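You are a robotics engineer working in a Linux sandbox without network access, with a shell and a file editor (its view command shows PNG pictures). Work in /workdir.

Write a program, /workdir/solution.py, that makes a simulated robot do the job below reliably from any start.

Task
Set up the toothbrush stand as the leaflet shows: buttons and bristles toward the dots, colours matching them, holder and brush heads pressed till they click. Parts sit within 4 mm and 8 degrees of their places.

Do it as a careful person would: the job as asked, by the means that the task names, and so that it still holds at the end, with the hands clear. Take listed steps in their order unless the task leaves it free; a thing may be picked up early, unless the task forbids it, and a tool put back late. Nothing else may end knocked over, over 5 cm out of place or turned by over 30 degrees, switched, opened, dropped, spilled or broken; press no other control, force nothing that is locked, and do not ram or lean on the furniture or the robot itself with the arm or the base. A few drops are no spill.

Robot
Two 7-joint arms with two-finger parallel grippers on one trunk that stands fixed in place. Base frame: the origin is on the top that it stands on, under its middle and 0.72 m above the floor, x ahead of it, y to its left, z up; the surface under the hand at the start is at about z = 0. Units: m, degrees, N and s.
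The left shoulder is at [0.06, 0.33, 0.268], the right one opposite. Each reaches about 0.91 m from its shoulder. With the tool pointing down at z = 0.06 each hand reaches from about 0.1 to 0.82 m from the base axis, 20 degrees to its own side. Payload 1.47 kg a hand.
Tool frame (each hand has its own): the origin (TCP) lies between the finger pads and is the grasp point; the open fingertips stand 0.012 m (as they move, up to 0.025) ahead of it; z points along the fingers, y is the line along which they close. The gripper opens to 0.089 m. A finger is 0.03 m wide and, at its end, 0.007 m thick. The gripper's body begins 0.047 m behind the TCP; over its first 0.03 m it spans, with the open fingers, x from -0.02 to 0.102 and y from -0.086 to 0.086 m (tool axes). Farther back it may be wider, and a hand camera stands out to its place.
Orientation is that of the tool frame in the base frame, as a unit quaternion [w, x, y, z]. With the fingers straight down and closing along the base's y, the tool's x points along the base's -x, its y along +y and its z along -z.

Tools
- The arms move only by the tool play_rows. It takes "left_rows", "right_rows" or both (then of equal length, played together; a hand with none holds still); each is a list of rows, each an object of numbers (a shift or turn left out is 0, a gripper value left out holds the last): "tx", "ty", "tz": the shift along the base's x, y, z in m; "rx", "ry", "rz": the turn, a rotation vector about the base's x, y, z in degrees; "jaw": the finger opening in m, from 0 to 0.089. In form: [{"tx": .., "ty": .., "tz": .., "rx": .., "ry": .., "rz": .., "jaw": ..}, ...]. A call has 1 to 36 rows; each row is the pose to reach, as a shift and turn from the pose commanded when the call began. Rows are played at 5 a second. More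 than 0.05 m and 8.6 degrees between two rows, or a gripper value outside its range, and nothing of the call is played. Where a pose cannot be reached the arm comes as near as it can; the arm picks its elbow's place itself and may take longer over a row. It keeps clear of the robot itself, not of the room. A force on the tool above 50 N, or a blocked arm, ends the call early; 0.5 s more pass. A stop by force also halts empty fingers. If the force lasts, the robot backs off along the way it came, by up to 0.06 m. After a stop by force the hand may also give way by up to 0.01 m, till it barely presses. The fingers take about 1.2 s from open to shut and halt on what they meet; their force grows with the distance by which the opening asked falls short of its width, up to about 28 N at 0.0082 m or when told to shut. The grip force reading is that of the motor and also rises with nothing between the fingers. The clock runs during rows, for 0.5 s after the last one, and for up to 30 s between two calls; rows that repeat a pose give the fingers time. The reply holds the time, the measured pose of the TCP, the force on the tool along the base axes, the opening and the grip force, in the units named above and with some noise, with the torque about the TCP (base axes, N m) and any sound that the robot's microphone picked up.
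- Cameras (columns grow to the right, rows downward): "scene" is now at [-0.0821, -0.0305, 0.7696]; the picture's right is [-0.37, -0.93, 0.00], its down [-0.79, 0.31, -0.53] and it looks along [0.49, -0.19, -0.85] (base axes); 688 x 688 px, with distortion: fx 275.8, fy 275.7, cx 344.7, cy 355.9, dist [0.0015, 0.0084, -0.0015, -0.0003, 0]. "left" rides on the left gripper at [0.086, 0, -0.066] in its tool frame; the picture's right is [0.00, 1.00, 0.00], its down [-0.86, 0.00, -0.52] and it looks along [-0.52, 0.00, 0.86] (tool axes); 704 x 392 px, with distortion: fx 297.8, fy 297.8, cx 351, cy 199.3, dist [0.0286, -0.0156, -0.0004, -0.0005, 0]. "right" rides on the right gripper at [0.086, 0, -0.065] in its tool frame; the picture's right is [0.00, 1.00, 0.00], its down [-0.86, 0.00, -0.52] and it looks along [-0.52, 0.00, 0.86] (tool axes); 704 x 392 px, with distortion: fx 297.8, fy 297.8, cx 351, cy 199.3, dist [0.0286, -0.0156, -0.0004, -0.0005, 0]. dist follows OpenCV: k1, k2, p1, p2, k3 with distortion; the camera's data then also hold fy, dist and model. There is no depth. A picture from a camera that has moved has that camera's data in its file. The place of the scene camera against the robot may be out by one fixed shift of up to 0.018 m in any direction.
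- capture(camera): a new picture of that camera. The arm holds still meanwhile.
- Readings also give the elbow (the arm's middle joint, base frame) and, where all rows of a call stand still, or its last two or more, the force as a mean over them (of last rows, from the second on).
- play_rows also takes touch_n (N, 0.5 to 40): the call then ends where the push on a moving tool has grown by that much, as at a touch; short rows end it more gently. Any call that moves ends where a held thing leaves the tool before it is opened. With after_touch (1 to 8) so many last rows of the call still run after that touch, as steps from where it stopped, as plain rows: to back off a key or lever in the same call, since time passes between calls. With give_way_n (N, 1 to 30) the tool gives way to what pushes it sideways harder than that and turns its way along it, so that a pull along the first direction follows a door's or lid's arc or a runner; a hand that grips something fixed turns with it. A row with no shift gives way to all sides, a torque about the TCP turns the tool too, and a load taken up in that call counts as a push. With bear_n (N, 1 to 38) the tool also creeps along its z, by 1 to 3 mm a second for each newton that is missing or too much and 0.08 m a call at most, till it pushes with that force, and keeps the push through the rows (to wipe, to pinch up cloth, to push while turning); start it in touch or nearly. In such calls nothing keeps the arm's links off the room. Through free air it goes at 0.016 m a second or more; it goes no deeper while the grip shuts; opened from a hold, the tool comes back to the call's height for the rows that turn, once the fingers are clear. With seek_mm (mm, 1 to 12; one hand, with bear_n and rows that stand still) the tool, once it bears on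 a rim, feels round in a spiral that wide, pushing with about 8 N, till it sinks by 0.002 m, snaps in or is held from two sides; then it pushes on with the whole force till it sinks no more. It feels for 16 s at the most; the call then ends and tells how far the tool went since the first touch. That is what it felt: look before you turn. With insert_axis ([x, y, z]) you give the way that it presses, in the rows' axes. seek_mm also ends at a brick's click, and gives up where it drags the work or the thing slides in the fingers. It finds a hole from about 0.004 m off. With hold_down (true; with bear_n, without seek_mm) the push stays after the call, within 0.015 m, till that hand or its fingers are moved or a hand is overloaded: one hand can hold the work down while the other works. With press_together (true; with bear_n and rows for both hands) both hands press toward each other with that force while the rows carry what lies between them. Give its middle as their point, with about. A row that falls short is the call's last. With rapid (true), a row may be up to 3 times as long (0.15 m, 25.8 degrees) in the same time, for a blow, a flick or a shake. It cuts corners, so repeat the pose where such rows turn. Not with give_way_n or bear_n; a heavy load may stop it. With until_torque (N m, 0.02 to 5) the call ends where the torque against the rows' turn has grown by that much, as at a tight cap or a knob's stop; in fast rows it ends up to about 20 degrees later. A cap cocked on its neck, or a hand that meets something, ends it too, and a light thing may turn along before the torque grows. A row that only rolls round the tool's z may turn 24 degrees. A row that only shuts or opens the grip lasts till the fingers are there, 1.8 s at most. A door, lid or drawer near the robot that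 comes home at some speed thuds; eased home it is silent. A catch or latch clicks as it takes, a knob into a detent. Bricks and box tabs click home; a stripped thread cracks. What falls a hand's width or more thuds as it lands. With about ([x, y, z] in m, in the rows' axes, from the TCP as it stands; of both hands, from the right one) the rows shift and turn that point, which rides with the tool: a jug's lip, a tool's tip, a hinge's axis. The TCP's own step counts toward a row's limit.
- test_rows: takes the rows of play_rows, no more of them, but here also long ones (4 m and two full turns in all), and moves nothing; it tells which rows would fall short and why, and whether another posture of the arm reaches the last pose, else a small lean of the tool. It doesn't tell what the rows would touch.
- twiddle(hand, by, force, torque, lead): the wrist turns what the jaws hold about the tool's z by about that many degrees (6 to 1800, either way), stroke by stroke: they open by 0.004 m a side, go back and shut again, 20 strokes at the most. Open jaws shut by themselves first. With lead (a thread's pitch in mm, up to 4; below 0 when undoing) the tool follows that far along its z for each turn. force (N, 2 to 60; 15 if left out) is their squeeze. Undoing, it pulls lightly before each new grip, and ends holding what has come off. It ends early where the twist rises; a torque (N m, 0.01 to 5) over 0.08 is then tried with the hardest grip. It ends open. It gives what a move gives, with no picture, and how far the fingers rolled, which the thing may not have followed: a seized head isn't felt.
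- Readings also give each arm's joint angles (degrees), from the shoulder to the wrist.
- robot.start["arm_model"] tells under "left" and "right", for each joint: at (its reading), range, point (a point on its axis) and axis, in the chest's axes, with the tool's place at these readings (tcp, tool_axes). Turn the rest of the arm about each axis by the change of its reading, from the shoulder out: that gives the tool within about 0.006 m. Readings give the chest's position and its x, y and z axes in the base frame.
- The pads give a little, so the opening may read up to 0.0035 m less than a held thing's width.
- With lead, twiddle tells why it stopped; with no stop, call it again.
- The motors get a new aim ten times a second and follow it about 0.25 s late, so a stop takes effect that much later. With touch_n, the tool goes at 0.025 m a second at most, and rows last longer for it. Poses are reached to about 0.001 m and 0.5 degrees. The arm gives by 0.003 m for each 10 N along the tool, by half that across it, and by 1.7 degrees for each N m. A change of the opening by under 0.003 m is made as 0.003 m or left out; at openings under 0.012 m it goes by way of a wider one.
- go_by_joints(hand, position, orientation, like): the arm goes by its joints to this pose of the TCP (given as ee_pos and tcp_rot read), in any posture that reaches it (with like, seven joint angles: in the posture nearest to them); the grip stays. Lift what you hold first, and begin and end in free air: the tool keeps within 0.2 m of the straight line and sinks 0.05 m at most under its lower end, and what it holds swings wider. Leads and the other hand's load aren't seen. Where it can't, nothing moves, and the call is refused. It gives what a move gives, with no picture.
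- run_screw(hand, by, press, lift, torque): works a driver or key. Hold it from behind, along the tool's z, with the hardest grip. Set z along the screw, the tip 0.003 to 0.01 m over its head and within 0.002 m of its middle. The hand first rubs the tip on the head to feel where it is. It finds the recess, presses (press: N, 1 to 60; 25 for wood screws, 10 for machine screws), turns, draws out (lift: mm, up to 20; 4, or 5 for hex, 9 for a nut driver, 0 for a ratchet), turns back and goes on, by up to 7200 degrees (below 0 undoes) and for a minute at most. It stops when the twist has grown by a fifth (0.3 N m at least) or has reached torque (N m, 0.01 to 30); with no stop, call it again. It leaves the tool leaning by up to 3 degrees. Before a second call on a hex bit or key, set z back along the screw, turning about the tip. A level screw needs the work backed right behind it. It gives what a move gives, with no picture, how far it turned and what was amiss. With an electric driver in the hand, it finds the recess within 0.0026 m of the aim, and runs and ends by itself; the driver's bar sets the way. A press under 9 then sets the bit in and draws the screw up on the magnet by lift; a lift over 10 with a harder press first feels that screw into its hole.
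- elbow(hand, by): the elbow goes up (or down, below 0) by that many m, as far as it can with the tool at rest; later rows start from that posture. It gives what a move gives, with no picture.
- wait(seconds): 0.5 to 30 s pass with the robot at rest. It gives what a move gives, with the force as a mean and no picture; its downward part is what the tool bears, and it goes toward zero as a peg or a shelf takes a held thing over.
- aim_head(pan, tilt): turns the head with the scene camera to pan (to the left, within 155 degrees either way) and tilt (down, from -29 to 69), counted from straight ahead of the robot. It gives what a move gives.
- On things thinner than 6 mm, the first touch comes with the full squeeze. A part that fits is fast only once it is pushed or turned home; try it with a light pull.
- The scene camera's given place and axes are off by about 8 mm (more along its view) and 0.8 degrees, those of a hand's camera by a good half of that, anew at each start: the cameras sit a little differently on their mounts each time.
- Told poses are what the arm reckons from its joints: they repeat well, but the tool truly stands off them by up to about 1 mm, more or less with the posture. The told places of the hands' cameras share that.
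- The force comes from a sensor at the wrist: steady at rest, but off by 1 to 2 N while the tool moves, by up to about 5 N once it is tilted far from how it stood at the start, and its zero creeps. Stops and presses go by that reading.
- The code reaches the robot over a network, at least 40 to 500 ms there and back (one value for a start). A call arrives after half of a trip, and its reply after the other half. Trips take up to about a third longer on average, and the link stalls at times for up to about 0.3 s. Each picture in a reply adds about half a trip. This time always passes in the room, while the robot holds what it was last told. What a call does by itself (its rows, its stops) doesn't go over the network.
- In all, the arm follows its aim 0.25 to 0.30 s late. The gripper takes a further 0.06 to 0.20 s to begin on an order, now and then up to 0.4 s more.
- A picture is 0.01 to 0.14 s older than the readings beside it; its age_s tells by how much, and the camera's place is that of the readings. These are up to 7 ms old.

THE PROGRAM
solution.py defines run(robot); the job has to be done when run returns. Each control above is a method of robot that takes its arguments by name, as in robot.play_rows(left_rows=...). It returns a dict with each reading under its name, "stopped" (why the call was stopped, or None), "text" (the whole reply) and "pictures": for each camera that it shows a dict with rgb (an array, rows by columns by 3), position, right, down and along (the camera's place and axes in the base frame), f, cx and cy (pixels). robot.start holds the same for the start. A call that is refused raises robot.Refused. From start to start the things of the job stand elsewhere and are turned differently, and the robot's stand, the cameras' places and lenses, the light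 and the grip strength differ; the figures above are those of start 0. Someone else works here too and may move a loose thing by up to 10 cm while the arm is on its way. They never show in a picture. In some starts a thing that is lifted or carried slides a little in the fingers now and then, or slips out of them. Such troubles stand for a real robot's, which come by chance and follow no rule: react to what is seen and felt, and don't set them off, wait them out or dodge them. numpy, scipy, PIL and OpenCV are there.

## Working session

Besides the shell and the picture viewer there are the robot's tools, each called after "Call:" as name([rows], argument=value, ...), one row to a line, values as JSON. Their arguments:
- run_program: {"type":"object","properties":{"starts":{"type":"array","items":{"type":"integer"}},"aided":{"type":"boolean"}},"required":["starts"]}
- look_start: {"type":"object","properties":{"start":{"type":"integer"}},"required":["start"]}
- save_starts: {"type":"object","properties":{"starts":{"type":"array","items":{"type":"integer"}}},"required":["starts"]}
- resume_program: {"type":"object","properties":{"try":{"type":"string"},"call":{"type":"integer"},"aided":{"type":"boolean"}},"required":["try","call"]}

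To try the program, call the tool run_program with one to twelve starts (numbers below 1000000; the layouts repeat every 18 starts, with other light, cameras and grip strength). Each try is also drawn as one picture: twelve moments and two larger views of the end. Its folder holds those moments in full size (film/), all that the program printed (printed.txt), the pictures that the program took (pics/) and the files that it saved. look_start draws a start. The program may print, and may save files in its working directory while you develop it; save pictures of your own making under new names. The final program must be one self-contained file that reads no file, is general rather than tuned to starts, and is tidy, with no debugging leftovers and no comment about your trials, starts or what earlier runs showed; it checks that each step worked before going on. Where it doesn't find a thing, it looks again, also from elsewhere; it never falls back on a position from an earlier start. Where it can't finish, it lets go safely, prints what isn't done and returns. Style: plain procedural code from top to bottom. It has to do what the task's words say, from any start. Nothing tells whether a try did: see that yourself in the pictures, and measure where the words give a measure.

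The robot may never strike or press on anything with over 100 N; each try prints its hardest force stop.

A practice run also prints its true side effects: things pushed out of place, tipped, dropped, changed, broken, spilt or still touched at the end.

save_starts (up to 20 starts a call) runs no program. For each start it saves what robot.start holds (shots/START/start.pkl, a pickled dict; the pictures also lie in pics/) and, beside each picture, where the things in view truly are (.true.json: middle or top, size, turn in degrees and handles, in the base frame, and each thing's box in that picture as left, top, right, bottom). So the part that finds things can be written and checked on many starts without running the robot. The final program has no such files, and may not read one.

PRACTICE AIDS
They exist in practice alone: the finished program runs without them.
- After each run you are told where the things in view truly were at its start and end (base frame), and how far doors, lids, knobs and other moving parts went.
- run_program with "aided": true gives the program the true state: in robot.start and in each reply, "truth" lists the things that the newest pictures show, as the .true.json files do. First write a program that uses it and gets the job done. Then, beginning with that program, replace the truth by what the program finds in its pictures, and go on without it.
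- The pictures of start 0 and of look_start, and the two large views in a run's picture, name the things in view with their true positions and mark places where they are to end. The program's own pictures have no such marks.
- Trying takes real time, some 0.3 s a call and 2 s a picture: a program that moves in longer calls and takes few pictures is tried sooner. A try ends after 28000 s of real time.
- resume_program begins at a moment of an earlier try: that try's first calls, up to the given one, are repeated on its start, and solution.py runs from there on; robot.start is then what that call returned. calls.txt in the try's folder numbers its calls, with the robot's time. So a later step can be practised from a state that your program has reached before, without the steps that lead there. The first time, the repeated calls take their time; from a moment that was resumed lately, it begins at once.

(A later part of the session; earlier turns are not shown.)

```bash
cd /workdir && cat src/c_vision.py
```

```text
# ---------------------------------------------------------------- pictures and colours

CAMERA_AXES = np.array([[0, 1, 0], [-0.8556, 0, -0.5176], [-0.5176, 0, 0.8556]]).T
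CAMERA = (mm(86.5, 0, -66.7), Rotation.from_matrix(CAMERA_AXES).as_matrix())
TABLE_SHADE = np.array([0.39, 0.48, 0.61])      # the table top's colour against white

# Each colour is a stretch in the plane (log red/green, log blue/yellow) of a white-balanced picture.
HUES = {
    "white": ((0.01, -0.03), (-0.03, 0.05)), "table": ((-0.14, 0.20), (-0.22, 0.31)),
    "blue": ((-0.25, 0.47), (-0.60, 0.85)), "teal": ((-0.58, 0.36), (-1.20, 0.62)),
    "green": ((-0.24, 0.08), (-0.42, 0.13)), "purple": ((0.10, 0.30), (0.30, 0.45)),
    "red": ((0.42, -0.12), (1.30, -0.55)), "orange": ((0.38, -0.52), (0.60, -1.15)),
    "yellow": ((0.07, -0.58), (0.12, -1.20)), "wood": ((0.08, -0.19), (0.14, -0.38)),
}


def hue_tables():
    """For each colour, how much of each place in the colour plane belongs to it."""
    grid = np.stack(np.meshgrid(*[np.linspace(-1.6, 1.6, 256)] * 2, indexing="ij"), -1)
    gaps = []
    for start, end in np.array(list(HUES.values())):
        along = np.clip((grid - start) @ (end - start) / np.sum((end - start) ** 2), 0, 1)
        gaps.append(np.linalg.norm(grid - start - along[..., None] * (end - start), axis=-1))
    weights = np.exp(-(np.array(gaps) - np.min(gaps, 0)) / 0.03)
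    return dict(zip(HUES, (weights / weights.sum(0)).astype(np.float32)))


HUE_TABLES = hue_tables()


def table_colour(rgb):
    pixels = rgb[::4, ::4].reshape(-1, 3).astype(float)
    red, green, blue = pixels.T
    bluish = (blue > 1.1 * red) & (blue > 0.98 * green) & (green > red) & (green > 50) & (green < 160)
    return np.median(pixels[bluish], 0) if bluish.mean() > 0.1 else None


def likeness(view, pixels, colours):
    """How far (0 to 1) each pixel has one of these colours."""
    level = np.log((pixels + np.float32(8)) / (state.white[view.hand] + 8))
    red, green, blue = level[..., 0], level[..., 1], level[..., 2]
    light = (red + green + blue) / 3
    if colours == "black":
        return np.clip((-1.05 - light) / 0.25, 0, 1)
    cell = [np.clip((v + 1.6) * 80, 0, 255).astype(np.intp) for v in (red - green, blue - (red + green) / 2)]
    total = 0
    for name in colours.split():
        darkest = {"white": -1.35, "wood": -1.1, "table": -1.1}.get(name, -2.4)
        total = total + HUE_TABLES[name][cell[0], cell[1]] * np.clip((light - darkest) / 0.2 + 1, 0, 1)
    return total


def camera_pose(view):
    return chain(view.tool, state.mount[view.hand])


def project(view, points):
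    """Pixel places of points; those behind the camera land far outside of the picture."""
    local = put(invert(camera_pose(view)), points)
    depth = np.maximum(local[..., 2], 1e-3)
    x, y = np.clip(local[..., 0] / depth, -1.7, 1.7), np.clip(local[..., 1] / depth, -1.2, 1.2)
    k1, k2, p1, p2 = view.dist[:4]
    r2 = x * x + y * y
    grow = 1 + r2 * (k1 + k2 * r2)
    u = view.cx + view.fx * (x * grow + 2 * p1 * x * y + p2 * (r2 + 2 * x * x))
    v = view.cy + view.fy * (y * grow + p1 * (r2 + 2 * y * y) + 2 * p2 * x * y)
    return np.stack([u, v], -1)


def sample(image, places):
    places = places.astype(np.float32)
    return cv2.remap(image, places[..., 0], places[..., 1], cv2.INTER_LINEAR)


def new_view(hand, picture, position, opening):
    """A picture with the tool's pose and a mask of the pixels that the fingers leave free."""
    axes = np.array([picture["right"], picture["down"], picture["along"]]).T
    view = Record(
        hand=hand, rgb=np.ascontiguousarray(picture["rgb"]), opening=opening,
        tool=(np.array(position), Rotation.from_matrix(axes @ CAMERA[1].T).as_matrix()),
        fx=picture["f"], fy=picture["fy"], cx=picture["cx"], cy=picture["cy"], dist=picture["dist"])
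    table = table_colour(view.rgb)
    if table is not None and len(state.tables[hand]) < 12:
        state.tables[hand].append(table)
        state.white[hand] = (np.median(state.tables[hand], 0) / TABLE_SHADE).astype(np.float32)
    mask_fingers(view)
    return view


def mask_fingers(view):
    view.free = np.zeros(view.rgb.shape[:2], np.uint8)
    view.free[3:-3, 3:-3] = 1
    for low, high in finger_boxes(view.opening):
        outline = cv2.convexHull(np.round(project(view, put(view.tool, box_corners(low, high)))).astype(np.int32))
        cv2.fillConvexPoly(view.free, outline, 0)
    view.free = cv2.erode(view.free, np.ones((5, 5), np.uint8))


# ---------------------------------------------------------------- fitting shapes to pictures

def behind(piece, eye, points):
    """Which of these points a piece hides from the eye."""
    start = piece.planes[:, :3] @ eye + piece.planes[:, 3] + 3e-4
    rate = (points - eye) @ piece.planes[:, :3].T + 1e-12
    crossing = -start / rate
    return np.where(rate < 0, crossing, 0).max(1) < np.where(rate > 0, crossing, 1).min(1, initial=1)


def in_the_way(view, thing):
    """The other things that may hide some of this one, each with the eye's place in its frame."""
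    eye = camera_pose(view)[0]

    def cone(other):
        rays = put(other.pose, corners(other)[::3]) - eye
        rays /= np.linalg.norm(rays, axis=1, keepdims=True)
        axis = rays.mean(0) / np.linalg.norm(rays.mean(0))
        return axis, np.arccos(min((rays @ axis).min(), 1))

    axis, spread = cone(thing)
    near = []
    for other in state.things:
        other_axis, other_spread = cone(other)
        if other is not thing and np.arccos(min(axis @ other_axis, 1)) < spread + other_spread:
            near.append(other)
    return near


def outlines(view, thing, others):
    """For each piece of a thing: the points of its outline that the camera sees, with their outward directions."""
    eye = camera_pose(view)[0]
    for piece in thing.shape:
        sight = put(invert(thing.pose), eye) - piece.points[0]
        if not piece.colours or piece.facing is not None and sight @ piece.facing < 0.2 * np.linalg.norm(sight):
            continue
        points = put(thing.pose, piece.points)
        places = project(view, points).astype(np.float32)
        order = cv2.convexHull(places, returnPoints=False)[:, 0]
        sides = np.roll(places[order], -1, 0) - places[order]
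        lengths = np.linalg.norm(sides, axis=1) + 1e-6
        ends = np.cumsum(lengths)
        count = int(np.clip(ends[-1] / 2.5, 8, 110))
        at = (np.arange(count) + 0.5) * ends[-1] / count
        side = np.searchsorted(ends, at)
        back = ((ends[side] - at) / lengths[side])[:, None]
        rim = back * points[order[side]] + (1 - back) * points[order[(side + 1) % len(order)]]
        spots = project(view, rim)
        shown = sample(view.free, spots[None])[0] > 0
        for other in [thing] + others:
            frame = invert(other.pose)
            for cover in solids(other.shape):
                if shown.any() and not (cover is piece and other is thing):
                    shown[shown] = ~behind(cover, put(frame, eye), put(frame, rim[shown]))
        if shown.any():
            yield piece, rim[shown], spots[shown], (sides[:, ::-1] * [1, -1] / lengths[:, None])[side[shown]]


def find_edges(view, piece, spots, normals, reach):
    """How far (pixels) along each normal the piece's edge lies in the picture, and how clear that edge is."""
    steps = np.arange(-reach - 8, reach + 3.01, 0.5)
    line = spots[:, None] + steps[:, None] * normals[:, None]
    beside = 0.8 * normals[:, None, ::-1] * [1, -1]
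    profile = sum(sample(view.rgb, line + k * beside).astype(np.float32) for k in (-1, 0, 1)) / 3

    def at(values, pixels=0):
        return values[:, 16 + int(2 * pixels):len(steps) - 6 + int(2 * pixels)]

    change = (at(profile, 0.5) - at(profile, -0.5)) * (200 / state.white[view.hand])
    slope, trust = np.linalg.norm(change, axis=-1), 0.6
    if piece.colours == "hollow":
        slope, trust = np.maximum(change.sum(-1), 0) / 3 ** 0.5, 1 - likeness(view, at(profile, 1), "black")
    elif piece.colours != "any":
        like = likeness(view, profile, piece.colours)
        inside = np.max([(at(like, -2) + at(like, -3)) / 2, 0.7 * at(like, -5), 0.5 * at(like, -8)], 0)
        trust = inside * (1 - 0.4 * (at(like, 2) + at(like, 3)))
    offsets = at(steps[None])[0]
    peak = np.zeros_like(slope, bool)
    peak[:, 1:-1] = (slope[:, 1:-1] >= slope[:, :-2]) & (slope[:, 1:-1] > slope[:, 2:])
    clear = np.minimum(slope / 12, 3) ** 0.7 * trust * peak * (slope > 3) * (sample(view.free, at(line)) > 0)
    best = np.clip(np.argmax(clear * np.exp(-0.5 * (offsets / reach) ** 2), 1), 1, len(offsets) - 2)
    rows = np.arange(len(spots))
    before, top, after = (slope[rows, best + k] for k in (-1, 0, 1))
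    fine = np.clip((before - after) / (2 * (before - 2 * top + after) - 1e-6), -0.5, 0.5)
    return offsets[best] + 0.5 * fine, np.clip(clear[rows, best] / 0.5 - 0.2, 0, 1)


def measure(view, thing, others, reach):
    """Outline points, how their pixels move outward per metre, the misses (pixels) and their weights."""
    found = [(rim, spots, normals, *find_edges(view, piece, spots, normals, reach))
             for piece, rim, spots, normals in outlines(view, thing, others)]
    if not found:
        return np.zeros((0, 3)), np.zeros((0, 3)), np.zeros(0), np.zeros(0)
    rim, spots, normals, miss, weight = map(np.concatenate, zip(*found))
    moved = project(view, rim[:, None] + 1e-4 * LEVEL) - spots[:, None]
    return rim, np.einsum("nij,nj->ni", moved, normals) / 1e-4, miss, weight


def lever(pose, points, rates):
    """How the outline's pixels move with a shift and a turn of the pose in its own axes."""
    return np.hstack([rates @ pose[1], np.cross(points - pose[0], rates) @ pose[1]])


def robust_step(rates, miss, weight, slack, pull, scale):
    """Least squares that discounts stray edges; each unknown is drawn toward pull, to within its slack."""
    step = np.zeros(len(slack))
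    for loose in (4, 2, 1, 1, 1):
        share = weight / (1 + ((miss - rates @ step) / (scale * loose)) ** 2) ** 2
        step = np.linalg.solve(rates.T * share @ rates + np.diag(slack ** -2.0), rates.T * share @ miss + pull / slack ** 2)
    return step


def riders(thing):
    """The parts that have been set on a thing, and those on them."""
    return [found for part in state.things if part.host is thing for found in [part] + riders(part)]


def place(thing, pose):
    """Gives a thing a new pose; what has been set on it goes along."""
    change = chain(pose, invert(thing.pose))
    for member in [thing] + riders(thing):
        position, axes = chain(change, member.pose)
        member.pose = position, Rotation.from_matrix(axes).as_matrix()


def fit(views, thing, slack, reaches=(6, 3, 2), axes=None):
    """Moves a thing, with its riders, till the outline meets the pictures; gives the share of it that does.

    slack: by how much it may give, as a shift (mm) and a turn (degrees) along the axes (its own, if none).
    """
    slack = np.r_[mm(*slack[:3]), np.radians(slack[3:])] + 1e-7
    sights = [(view, member, in_the_way(view, member)) for view in views for member in [thing] + riders(thing)]
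    gone, support = np.zeros(6), 0.0
    for reach in reaches:
        found = [measure(*sight, reach) for sight in sights]
        if sum(len(rim) for rim, *_ in found) < 8:
            return 0.0
        points, rates, miss, weight = map(np.concatenate, zip(*found))
        frame = thing.pose if axes is None else (thing.pose[0], axes)
        rates = lever(frame, points, rates)
        step = robust_step(rates, miss, weight, slack, -gone, reach / 2.5)
        place(thing, chain(nudged(frame, step), chain(invert(frame), thing.pose)))
        gone = gone + step
        support = float(np.mean(weight * (np.abs(miss - rates @ step) < 1)))
    return support


def refit(views, thing, slack, least, shifts=()):
    """Brings a thing's pose up to date, if the pictures show at least this share of its outline near there."""
    before, trials = thing.pose, []
    for shift, reaches in [(0, (3, 2, 2))] + [(shift, (9, 5, 3, 2)) for shift in shifts]:
        place(thing, shifted(before, shift))
        trials.append((fit(views, thing, slack, reaches, LEVEL) - 0.03 * len(reaches[3:]), thing.pose))
        if trials[-1][0] > 0.85:
            break
    support, pose = max(trials, key=lambda trial: trial[0])
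    place(thing, pose if support > least else before)
    return support > least


def share_in_view(view, thing):
    return sample(view.free, project(view, put(thing.pose, corners(thing)))[None]).mean()


def best_views(views, thing, count):
    """The views that show most of the thing from nearest by."""
    worth = [share_in_view(view, thing) ** 2 / distance(view.tool[0], thing.pose[0]) for view in views]
    return [views[k] for k in np.argsort(worth)[::-1][:count] if worth[k] > 0.1]


def calibrate(views, things, reaches):
    """Finds how the cameras truly sit on the hands, together with the poses of these things."""
    slack = np.r_[np.tile([0.005] * 3 + [0.01] * 3, 2), np.tile([0.01, 0.01, 1e-7, 1e-7, 1e-7, 0.1], len(things))]
    for reach in reaches:
        rows = []
        for view in views:
            for k, thing in enumerate(things):
                points, rates, miss, weight = measure(view, thing, in_the_way(view, thing), reach)
                block = np.zeros((len(miss), 2 + len(things), 6))
                block[:, HANDS.index(view.hand)] = -lever(camera_pose(view), points, rates)
                block[:, 2 + k] = lever(thing.pose, points, rates)
                rows.append((block.reshape(len(miss), len(slack)), miss, weight))
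        steps = robust_step(*map(np.concatenate, zip(*rows)), slack, 0 * slack, reach / 2.5).reshape(-1, 6)
        for hand, step in zip(HANDS, steps):
            state.mount[hand] = nudged(state.mount[hand], step)
        for thing, step in zip(things, steps[2:]):
            thing.pose = nudged(thing.pose, step)
    for view in views:
        mask_fingers(view)


# ---------------------------------------------------------------- searching the table

TRIAL_TURNS = {"base": [0, 180], "holder": [0, 180], "handle": range(0, 360, 60), "head": range(0, 360, 90),
               "tube": [0, 60, 120], "cover": [0, 60, 120]}


def colour_map(views, colours, points):
    """How well the views agree that there is something of these colours at each point."""
    if colours == "no table":
        return np.clip(1 - 6 * colour_map(views, "table", points), 0, 1)
    total, weights = 0, 1.5
    for view in views:
        places = project(view, points)
        weight = sample(view.free, places) / np.sum((points - view.tool[0]) ** 2, -1).clip(0.04)
        total = total + weight * likeness(view, sample(view.rgb, places), colours)
        weights = weights + weight
    return (total / weights).astype(np.float32)


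def level_grid(centre, radius, cell, z):
    steps = np.arange(-int(radius / cell), int(radius / cell) + 1) * cell
    x, y = np.meshgrid(centre[0] + steps, centre[1] + steps, indexing="ij")
    return np.dstack([x, y, np.full_like(x, z)]).astype(np.float32)


def likely_spots(views, thing, rest, centre, radius, count):
    """Where, and turned how, a thing that rests like this matches the colours in the views best."""
    size = np.linalg.norm(put(rest, corners(thing))[:, :2], axis=1).max()
    cell = np.clip(size / 20, 0.0025, 0.008)
    yaws = np.arange(0, 360, 10 if size > 0.04 else 45)
    scores = layers = 0
    for piece in solids(thing.shape):
        low, high = np.sort(put(rest, piece.points)[:, 2])[[0, -1]]
        for z in np.linspace(low, high, 2 * int((high - low) / 0.04) + 3)[1::2] if piece.colours not in ("", "any") else []:
            stencil = put(invert(rest), level_grid((0, 0), size + 5 * cell, cell, z))
            inside = outside_by(piece, stencil) < cell / 2
            gap = np.min([outside_by(other, stencil) for other in solids(thing.shape)], 0)
            around = (gap > 1.5 * cell) & (gap < 4.5 * cell)
            kernel = (inside / inside.sum() - around / around.sum()).astype(np.float32)
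            seen = colour_map(views, piece.colours, level_grid(centre, radius, cell, z))
            layers += 1
            turns = [cv2.getRotationMatrix2D([len(kernel) // 2] * 2, float(yaw), 1) for yaw in yaws]
            scores = scores + np.array([cv2.filter2D(seen, -1, cv2.warpAffine(kernel, t, kernel.shape)) for t in turns])
    best, grid = scores.max(0), level_grid(centre, radius, cell, 0).astype(float)
    for _ in range(count):
        i, j = np.unravel_index(best.argmax(), best.shape)
        yield (grid[i, j], turn("z", yaws[scores[:, i, j].argmax()])), best[i, j] / layers
        best[np.linalg.norm(grid - grid[i, j], axis=-1) < max(0.015, size / 2)] = -9


def overlaps(thing):
    middles = put(thing.pose, np.array([piece.points.mean(0) for piece in solids(thing.shape)]))
    return any(outside_by(piece, put(invert(other.pose), middles)).min() < 0.001
               for other in state.things if other is not thing for piece in solids(other.shape))


def search(views, name, rest, centre, radius, count):
    """Things of this name that the views may show resting like this near a place."""
    found = []
    turns = TRIAL_TURNS.get(name.split()[-1], [0]) if abs(rest[1][2, 2]) > 0.9 else [0, 180]
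    for spot, match in likely_spots(views, new_thing(name, rest), rest, centre, radius, count):
        trials = []
        for yaw in turns if match > 0.1 else []:
            thing = new_thing(name, chain((spot[0], turn("z", yaw) @ spot[1]), rest))
            near = best_views(views, thing, 5)
            if near and not overlaps(thing):
                fit(near[:3], thing, (10, 10, 0, 0, 0, 30), (8, 5, 3), LEVEL)
                thing.support = fit(near, thing, (5, 5, 0, 0, 0, 20), (3, 2), LEVEL)
                trials.append(thing)
        if trials:
            found.append(max(trials, key=lambda thing: thing.support))
            found[-1].match = match
    return found
```

```bash
cd /workdir && cat src/e_find.py src/f_plan.py
```

```text
# ---------------------------------------------------------------- finding the things

FOUND = 0.45            # the share of its outline that a thing has to show
WANTED = {"rack": 1, "holder": 1, "tumbler": 1, "tube": 1, "timer": 1, "handle": 4, "head": 4,
          **{colour + kind: 1 for colour in DOTS for kind in (" cover", " ring")}}
MAIN_STATIONS = [(0.40, 25, 0.34, -25, -15), (0.50, 0, 0.34, -25, -15), (0.40, -35, 0.34, -25, -15),
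                 (0.38, -65, 0.34, -60, -15), (0.38, -60, 0.34, -150, -15), (0.45, -25, 0.34, -180, -15),
                 (0.55, 5, 0.34, -180, -10), (0.45, 30, 0.34, -200, -10)]
TABLE_GRID = level_grid((0.3, 0), 0.9, 0.015, 0)
OTHER_STATIONS = [(0.42, -65, 0.36, -100, -10), (0.45, -70, 0.36, -30, -10), (0.36, -60, 0.36, -25, 0)]


def view_pose(point, yaw, tilt, gap):
    """The tool's pose from which its camera has a point in clear view below the fingers."""
    axes = tool(yaw, tilt)
    return point - axes @ (gap * turn("y", -10) @ CAMERA[1][:, 2] + CAMERA[0]), axes


def views_from(hand, poses, most=99):
    """Pictures from those of the poses that the hand can get to."""
    use(hand)
    views = []
    for pose in poses:
        try:
            if len(views) < most:
                travel(hand, pose, WIDE)
                views.append(look(hand))
        except Trouble:
            continue
    return views


def views_round(point, most=3, gap=0.35):
    views = []
    for hand in sorted(HANDS, key=lambda hand: abs(distance(point, SHOULDER[hand]) - 0.45) - 0.25 * (hand == state.main)):
        bearing = heading(point - SHOULDER[hand])
        poses = [view_pose(point, bearing + SIDE[hand] * twist, -15, gap) for twist in (290, 200, 110, 30, 155, 245)]
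        if len(views) < most:
            views += views_from(hand, [drawn_in(hand, pose) for pose in poses], most - len(views))
    return views


def table_views(hand):
    return views_from(hand, [station(hand, *key) for key in (MAIN_STATIONS if hand == state.main else OTHER_STATIONS)])


def table_middle():
    return np.array([0.3, 0.2 * SIDE[state.main]])


def named(name):
    return [thing for thing in state.things if thing.name == name]


def find_base(views):
    """The base, as it shows to cameras whose true seats are not known yet."""
    trials = []
    for pose, _ in likely_spots(views, new_thing("base", STANDING), STANDING, table_middle(), 0.75, 3):
        for yaw in (0, 180):
            base = new_thing("base", (pose[0], turn("z", yaw) @ pose[1]))
            for view in best_views(views, base, 2):
                trials.append((fit([view], base, (20, 20, 10, 1, 1, 10), (16, 10, 6, 3, 2)), base.pose))
    support, pose = max(trials, key=lambda trial: trial[0], default=(0, None))
    return new_thing("base", (pose[0] * [1, 1, 0], turn("z", heading(pose[1][:, 0])))) if support > 0.7 else None


def find_leaflet(views):
    """The leaflet stands on a patch of its size where no view shows the table, with table beside it."""
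    patch = Record(shape=[solid("no table", (0, 210, 96, 0), (2, 210, 96, 0))])
    flanks = np.array([[mm(-240, -50, 0), mm(240, -50, 0)]])
    trials = []
    for pose, _ in likely_spots(views, patch, STANDING, table_middle(), 0.75, 5):
        for yaw in (0, 180):
            leaflet = new_thing("leaflet", (pose[0], turn("z", yaw) @ pose[1]))
            support = fit(best_views(views, leaflet, 8), leaflet, (20, 20, 0, 0, 0, 10), (16, 10, 6, 3))
            if support > 0.35 and colour_map(views, "table", put(leaflet.pose, flanks)).max() > 0.15:
                trials.append((support, leaflet))
    return max(trials, key=lambda trial: trial[0], default=(0, None))[1]


def missing():
    return [name for name, count in WANTED.items() if len(named(name)) < count]


def places_for(name, centre, radius, fallen):
    """The ways in which a thing may rest, each with the middle and the radius of where it may."""
    floors = [(0, centre, radius)]
    if name.split()[-1] in ("ring", "head") or fallen:
        floors += [(corners(thing)[:, 2].max(), thing.pose[0], 0.13) for thing in named("rack") + named("base") * fallen]
    rests = [STANDING] + fallen_poses(name) * fallen
    return [(shifted(rest, UP * z), middle_at, within) for rest in rests for z, middle_at, within in floors]


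def find_things(views, centre, radius, fallen):
    """Adds those of the missing things that the views show to the known ones, the surest first."""
    for name in missing():
        count = WANTED[name] - len(named(name)) + 3
        found = [thing for where in places_for(name, centre, radius, fallen) for thing in search(views, name, *where, count)]
        for thing in sorted(found, key=lambda thing: -thing.support ** 2 * thing.match):
            if name in missing() and thing.support > FOUND and thing.match > 0.25 and not overlaps(thing):
                state.things.append(thing)


def square_heads():
    """The heads stand in a row along one side of their rack, with the bristles toward its middle."""
    for rack in named("rack"):
        for head in named("head"):
            x, y, z = put(invert(rack.pose), head.pose[0])
            if abs(x) < 0.095 and abs(abs(y) - 0.03) < 0.004 and abs(z - 0.008) < 0.003 and head.pose[1][2, 2] > 0.99:
                head.pose = head.pose[0], rack.pose[1] @ turn("z", 0 if y > 0 else 180)


def face_handles(views):
    """Turns round each loose handle whose dark button panel shows on its back rather than on its front."""
    for handle in [thing for thing in named("handle") if thing.host is None]:
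        votes = 0
        for view, side in [(view, side) for view in views for side in (1, -1)]:
            eye = camera_pose(view)[0]
            points = put(handle.pose, np.array([mm(x, 12.1 * side, z) for z in (58, 64, 80, 92) for x in (-3, 3)]))
            facing = side * handle.pose[1][:, 1] @ (eye - points[2]) / distance(eye, points[2])
            places = project(view, points)[None]
            hidden = any(behind(piece, put(invert(other.pose), eye), put(invert(other.pose), points)).any()
                         for other in in_the_way(view, handle) for piece in solids(other.shape))
            if facing > 0.15 and sample(view.free, places).all() and not hidden:
                light = sample(view.rgb, places)[0].sum(1) + 1.0
                votes += side * facing * np.clip(np.log(light[:6].mean() / light[6:].mean() / 0.68), -0.3, 0.3)
        if votes < 0:
            handle.pose = chain(handle.pose, (np.zeros(3), turn("z", 180)))


def note_bare_table(views):
    state.bare |= colour_map(views, "table", TABLE_GRID) > 0.7


def review(views):
    """Forgets the loose things that the views don't show where they were."""
    for thing in [thing for thing in state.things if thing.name in WANTED and thing.host is None]:
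        near = [view for view in best_views(views, thing, 3) if share_in_view(view, thing) > 0.9]
        if len(near) > 1 and not refit(near, thing, (2, 2, 0, 0, 0, 1), 0.3):
            state.things.remove(thing)


def look_again(point):
    """Looks round a place, and then over the whole table, till all things are accounted for."""
    views = views_round(point * [1, 1, 0])
    base = named("base")[0]
    near = best_views(views, base, 3)
    if near and not refit(near, base, (2, 2, 0, 0, 0, 1), FOUND):
        follow_base(views + views_round(base.pose[0]))
    review(views)
    find_things(views, point, 0.3, True)
    for hand in hands_in_order():
        if missing():
            views += table_views(hand)
            review(views)
            find_things(views, table_middle(), 0.75, True)
    face_handles(views)
    note_bare_table(views)


def follow_base(views):
    """Finds the base where it has been moved to, with all that is on it."""
    base = named("base")[0]
    before, trials = base.pose, []
    for spot, _ in list(likely_spots(views, base, STANDING, before[0], 0.25, 4)):
        for yaw in (0, 180):
            place(base, (spot[0], turn("z", yaw) @ spot[1]))
            trials.append((fit(best_views(views, base, 3), base, (20, 20, 0, 0, 0, 10), (16, 10, 6, 3, 2)), base.pose))
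    support, pose = max(trials, key=lambda trial: trial[0])
    place(base, pose if support > FOUND else before)


def survey():
    """Looks over the table with both hands and finds everything on it."""
    views = table_views(state.main)
    base = find_base(views)
    if base is None:
        raise Trouble("the base is not to be seen")
    state.things.append(base)
    calibrate(views, [base], (14, 10, 6, 3, 2))
    state.things.append(find_leaflet(views))
    views += views_round(base.pose[0], 4) + table_views(other_hand(state.main))
    calibrate(views, [base], (14, 10, 6, 3, 2))
    find_things(views, table_middle(), 0.75, False)
    calibrate(views, [thing for thing in state.things if thing.kind in ("base", "rack", "holder", "handle")], (3, 2))
    square_heads()
    face_handles(views)
    note_bare_table(views)

# ---------------------------------------------------------------- choosing a grasp

ANY_YAW = range(0, 360, 15)

# For each kind of part: the hand's yaws round it, its width there and the height of the fingertips on it (mm).
GRASPS = {
    "holder": [((0, 180), 46, 24)],
    "tube": [((0, 180), 11, 86), ((90, 270), 31, 48)],
    "timer": [(ANY_YAW, 22.6, 52)],
    "tumbler": [(ANY_YAW, 57, 54)],
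    "handle": [((0, 180), 23.7, 82), ((90, 270), 28.7, 82)],
    "ring": [(ANY_YAW, 18.2, 1.2)],
    "head": [((0, 90, 180, 270), 10.8, 22)],
    "cover": [((0, 180), 20.1, 8), ((90, 270), 16.4, 8)],
}
# Grasps that will do for moving a part out of a tight spot, but not for fitting it.
ROUGH_GRASPS = {"cover": [([yaw], 6 + abs(turn("z", yaw)[1, :2]) @ [10.4, 14.1], 13) for yaw in ANY_YAW]}
# The turns that leave a part looking the same.
LIKE_TURNS = {"tube": [0, 180], "cover": [0, 180], "timer": ANY_YAW, "tumbler": ANY_YAW, "ring": ANY_YAW}
MOST_LEAN = 58
PLAY = 0.014            # by how much the fingers open wider than a part
SQUEEZE = 0.009         # by how much they are told to shut narrower
HOVER = 0.016           # how far above its seat a part is looked at


def upright(pose):
    return pose[1][2, 2] > 0.97


def lean(axes):
    """How far the fingers lean from straight down; infinite unless they close about level."""
    return np.degrees(np.arccos(np.clip(-axes[2, 2], -1, 1))) if abs(axes[2, 1]) < 0.2 else np.inf


def grasps_on(part, rough=False):
    """The grasps that come at a part from above, the straightest first."""
    found = [Record(axes=tool(yaw, tilt), width=width / 1000, height=height / 1000)
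             for yaws, width, height in (ROUGH_GRASPS.get(part.kind, []) if rough else GRASPS[part.kind])
             for yaw in yaws for tilt in range(-168, 181, 12)]
    for grasp in found:
        grasp.lean = lean(part.pose[1] @ grasp.axes)
    return sorted([grasp for grasp in found if grasp.lean < MOST_LEAN], key=lambda grasp: grasp.lean)


def grasp_pose(part, grasp, later_up):
    """The tool's pose in the frame of a part that it holds; later_up is the part's way up when it is set down."""
    up, fingers = part.pose[1][2], finger_boxes(grasp.width)
    pad = np.array([np.clip(-0.046 * (up @ grasp.axes[:, 0]), -0.011, 0.011), 0, fingertip(grasp.width) - 0.004])
    pose = UP * (grasp.height + 0.004) - grasp.axes @ pad - up * 0.008 * (abs(up[2]) < 0.5), grasp.axes
    for way, most in ((up, 0.03), (later_up, 0.013 * (part.kind != "ring"))):
        tips = min((put(pose, box_corners(*box)) @ way).min() for box in fingers)
        pose = shifted(pose, way * np.clip((corners(part) @ way).min() + 0.001 - tips, 0, most))
    return pose


def standoff(part, pose):
    """How far above a grasp the fingers are clear of the part."""
    return max(put(part.pose, corners(part))[:, 2].max() + 0.012 - lowest(pose, finger_boxes(0.03)), 0.03)


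def strain(hand, pose):
    """How awkward a pose is for the arm; infinite where it is out of the question."""
    wrist, (_, bearing, _, twist, _) = wrist_offset(hand, pose), to_polar(hand, pose)
    outward, across, up = turn("z", -bearing) @ wrist
    stretch, fold = np.linalg.norm(wrist), np.linalg.norm([max(outward - 0.05, 0), across / 2, up])
    if stretch > REACH or fold < 0.13 or outward < 0.08 or not 22 < twist < 338:
        return np.inf
    return (abs(twist - 180) / 160) ** 4 + 70 * max(0.185 - fold, 0) + 25 * max(stretch - 0.67, 0)


def crowding(points, pose, width):
    """How tight it is for the hand to come down to a pose; infinite where there is no room."""
    points, bulk = points[np.linalg.norm(points[:, :2] - pose[0][:2], axis=1) < 0.35], hand_bulk(width + PLAY)
    if lowest(pose, BODY_BOXES) < 0.006:
        return np.inf
    room, tips = 0.05, lowest(pose, bulk[0][1])
    for lift in np.arange(0, 0.26, 0.025):
        points = points[points[:, 2] > tips + lift - (0.012 if lift else 0.0005)]
        room = min(room, clearance(points, shifted(pose, UP * lift), bulk))
        if room < 0.0025:
            return np.inf
    return 3 * max(1 - room / 0.012, 0) ** 2


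def pose_cost(hand, points, pose, width):
    """How bad it is for a hand to work in a pose."""
    slant = lean(pose[1])
    cost = strain(hand, pose) + strain(hand, shifted(pose, UP * 0.04)) / 10 + slant / 20 if slant < MOST_LEAN else np.inf
    return cost + crowding(points, pose, width) if cost < np.inf else cost


def alike(a, b):
    return distance(a[0], b[0]) < 0.03 and distance(a[1][:, 2], b[1][:, 2]) < 0.15 and angle_between(a[1], b[1]) < 35


def options(hand, part, goals, rough=False):
    """The ways in which a hand could take a part and set it at one of the goals (pose, cost), the best first."""
    points, found, costs = obstacles(part), [], {}

    def cost_at(pose, width):
        key = tuple(np.r_[pose[0], pose[1].ravel()].round(4))
        if key not in costs:
            costs[key] = pose_cost(hand, points, pose, width)
        return costs[key]

    least = min(cost for _, cost in goals)
    for grasp in grasps_on(part, rough):
        if sum(plan.cost < least + grasp.lean / 10 for plan in found) > 20:
            break
        pose = grasp_pose(part, grasp, goals[0][0][1][2])
        pick = chain(part.pose, pose)
        if clearance(SURFACES[part.name], pose, hand_bulk(grasp.width + 0.004)) == 0:
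            continue
        first = cost_at(pick, grasp.width) + 2 * sum(alike(pick, other) for other in part.tried)
        for goal, extra in goals if first < np.inf else []:
            put_at = chain(goal, pose)
            cost = first + extra + cost_at(put_at, grasp.width)
            if cost < np.inf:
                cost += abs(to_polar(hand, put_at)[3] - to_polar(hand, pick)[3]) / 360
                found.append(Record(cost=cost, hand=hand, part=part, width=grasp.width, grasp=pose,
                                    goal=goal, pick=pick, place=put_at))
    return sorted(found, key=lambda plan: plan.cost)


def first_that_works(plans, lift):
    """The first of the plans that the robot says it can follow; lift is the height of the approach to the goal."""
    failed = []
    for plan in sorted(plans, key=lambda plan: plan.cost):
        if len(failed) >= 14:
            break
        if any(alike(pose, other) for pose in (plan.pick, plan.place) for other in failed):
            continue
        use(plan.hand)
        above = shifted(plan.pick, UP * standoff(plan.part, plan.pick))
        there = route_from_here(plan.hand, above, plan.width + PLAY)
        if not (there and reachable(plan.hand, there + [plan.pick])):
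            failed.append(plan.pick)
            continue
        bulk = hand_bulk(plan.width) + load_bulk(plan.part, invert(plan.grasp))
        onward = route(plan.hand, above, shifted(plan.place, UP * lift), bulk, obstacles(plan.part))
        if onward and reachable(plan.hand, there[::3] + [above] + onward[::2] + [plan.place]):
            return plan
        failed.append(plan.place)
    return None


def seat_pose(seat):
    host = seat.host.part.pose if seat.host.part else seat_pose(seat.host)
    return chain(host, (seat.mouth - UP * seat.depth, LEVEL))


def seat_goals(seat):
    turns = LIKE_TURNS.get(seat.name.split()[-1], [0])
    return [(chain(seat_pose(seat), (np.zeros(3), turn("z", yaw))), 0) for yaw in turns]


def loose(name):
    return [thing for thing in named(name) if thing.host is None]


def direct_plan(seat, dearest):
    """The best way to take a standing part straight to its seat."""
    for hand in hands_in_order():
        plans = [plan for part in loose(seat.name) if upright(part.pose)
                 for plan in options(hand, part, seat_goals(seat)) if plan.cost < dearest]
        plan = first_that_works(plans, seat.depth + HOVER)
        if plan:
            return plan
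    return None


def free_spots(part, hands, count):
    """Places on the bare table with room round them that these hands reach well, each with its cost."""
    size = np.linalg.norm(corners(part), axis=1).max() if part.kind == "holder" else 0.03
    spots = TABLE_GRID[cv2.erode(state.bare.astype(np.uint8), np.ones((7, 7), np.uint8)) > 0].astype(float)
    room = cKDTree(obstacles(part)[:, :2]).query(spots[:, :2])[0] - size
    costs = 40 * np.maximum(0.09 - room, 0) + 2 * np.linalg.norm(spots - part.pose[0] * [1, 1, 0], axis=1)
    costs += 30 * np.maximum(0.15 - spots[:, 0], 0)
    for hand in hands:
        costs += 20 * np.maximum(abs(np.linalg.norm((spots - SHOULDER[hand])[:, :2], axis=1) - 0.43) - 0.13, 0)
    costs[room < 0.015] = np.inf
    for _ in range(count):
        if np.isfinite(costs).any():
            spot, cost = spots[costs.argmin()], costs.min()
            costs[np.linalg.norm(spots - spot, axis=1) < 0.09] = np.inf
            yield spot, cost


def parking(part, rest, hand, seat=None):
    """Goals on the table for a part; best is one at which it faces the arm as it will in its seat."""
    ghost = seat and new_thing(part.name, seat_pose(seat))
    fitter = next((other for other in hands_in_order() if seat and options(other, ghost, seat_goals(seat))), hand)
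    period = 360 / len(LIKE_TURNS.get(part.kind, [0]))
    goals = []
    for spot, cost in free_spots(part, {hand, fitter}, 4):
        best = heading(spot - SHOULDER[fitter])
        best += heading(ghost.pose[1][:, 0]) - heading(ghost.pose[0] - SHOULDER[fitter]) if seat else 0
        for yaw in range(0, 360, 30):
            off = abs((yaw + period / 2) % period - period / 2)
            goals.append((chain((spot, turn("z", best + yaw)), rest), cost + off / 45))
    return goals


def relay_plan(parts, seat=None):
    """A way to set one of these parts on a free spot: standing, or else lying, as a step toward that."""
    for rest in [STANDING] + [rest for rest in fallen_poses(parts[0].name) if abs(rest[1][2, 2]) < 0.5]:
        movable = [part for part in parts if upright(rest) or not upright(part.pose)]
        for rough, hand in [(rough, hand) for rough in (False, True) for hand in hands_in_order() if movable]:
            goals = parking(parts[0], rest, hand, seat)
            plans = [plan for part in movable if goals for plan in options(hand, part, goals, rough)]
            plan = first_that_works(plans, HOVER)
            if plan:
                return plan
    return None


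def clearing_plan(parts):
    """A way to move a loose neighbour of these parts out of the way."""
    def gap(thing):
        return min(distance(middle(thing)[:2], middle(part)[:2]) for part in parts)

    others = [thing for thing in state.things if thing.kind in GRASPS and thing.host is None and thing not in parts]
    plans = (relay_plan([thing]) for thing in sorted(others, key=gap) if gap(thing) < 0.11)
    return next((plan for plan in plans if plan), None)


def hemmed_in(steps):
    """The loose parts that will be hard to get at when their turn has come and the stand has grown."""
    things = [thing for thing in state.things if thing.kind not in GRASPS]
    found = []
    for step in steps:
        things += [new_thing(seat.name, seat_pose(seat)) for seat in step]
        points = np.vstack([put(thing.pose, SURFACES[thing.name]) for thing in things])
        for part in [part for name in dict.fromkeys(seat.name for seat in step) for part in loose(name)]:
            costs = (pose_cost(hand, points, chain(part.pose, grasp_pose(part, grasp, UP)), grasp.width)
                     + 2 * (hand != state.main) for hand in hands_in_order() for grasp in grasps_on(part))
            if not any(cost < 3.5 for cost in costs):
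                found.append(part)
    return found
```

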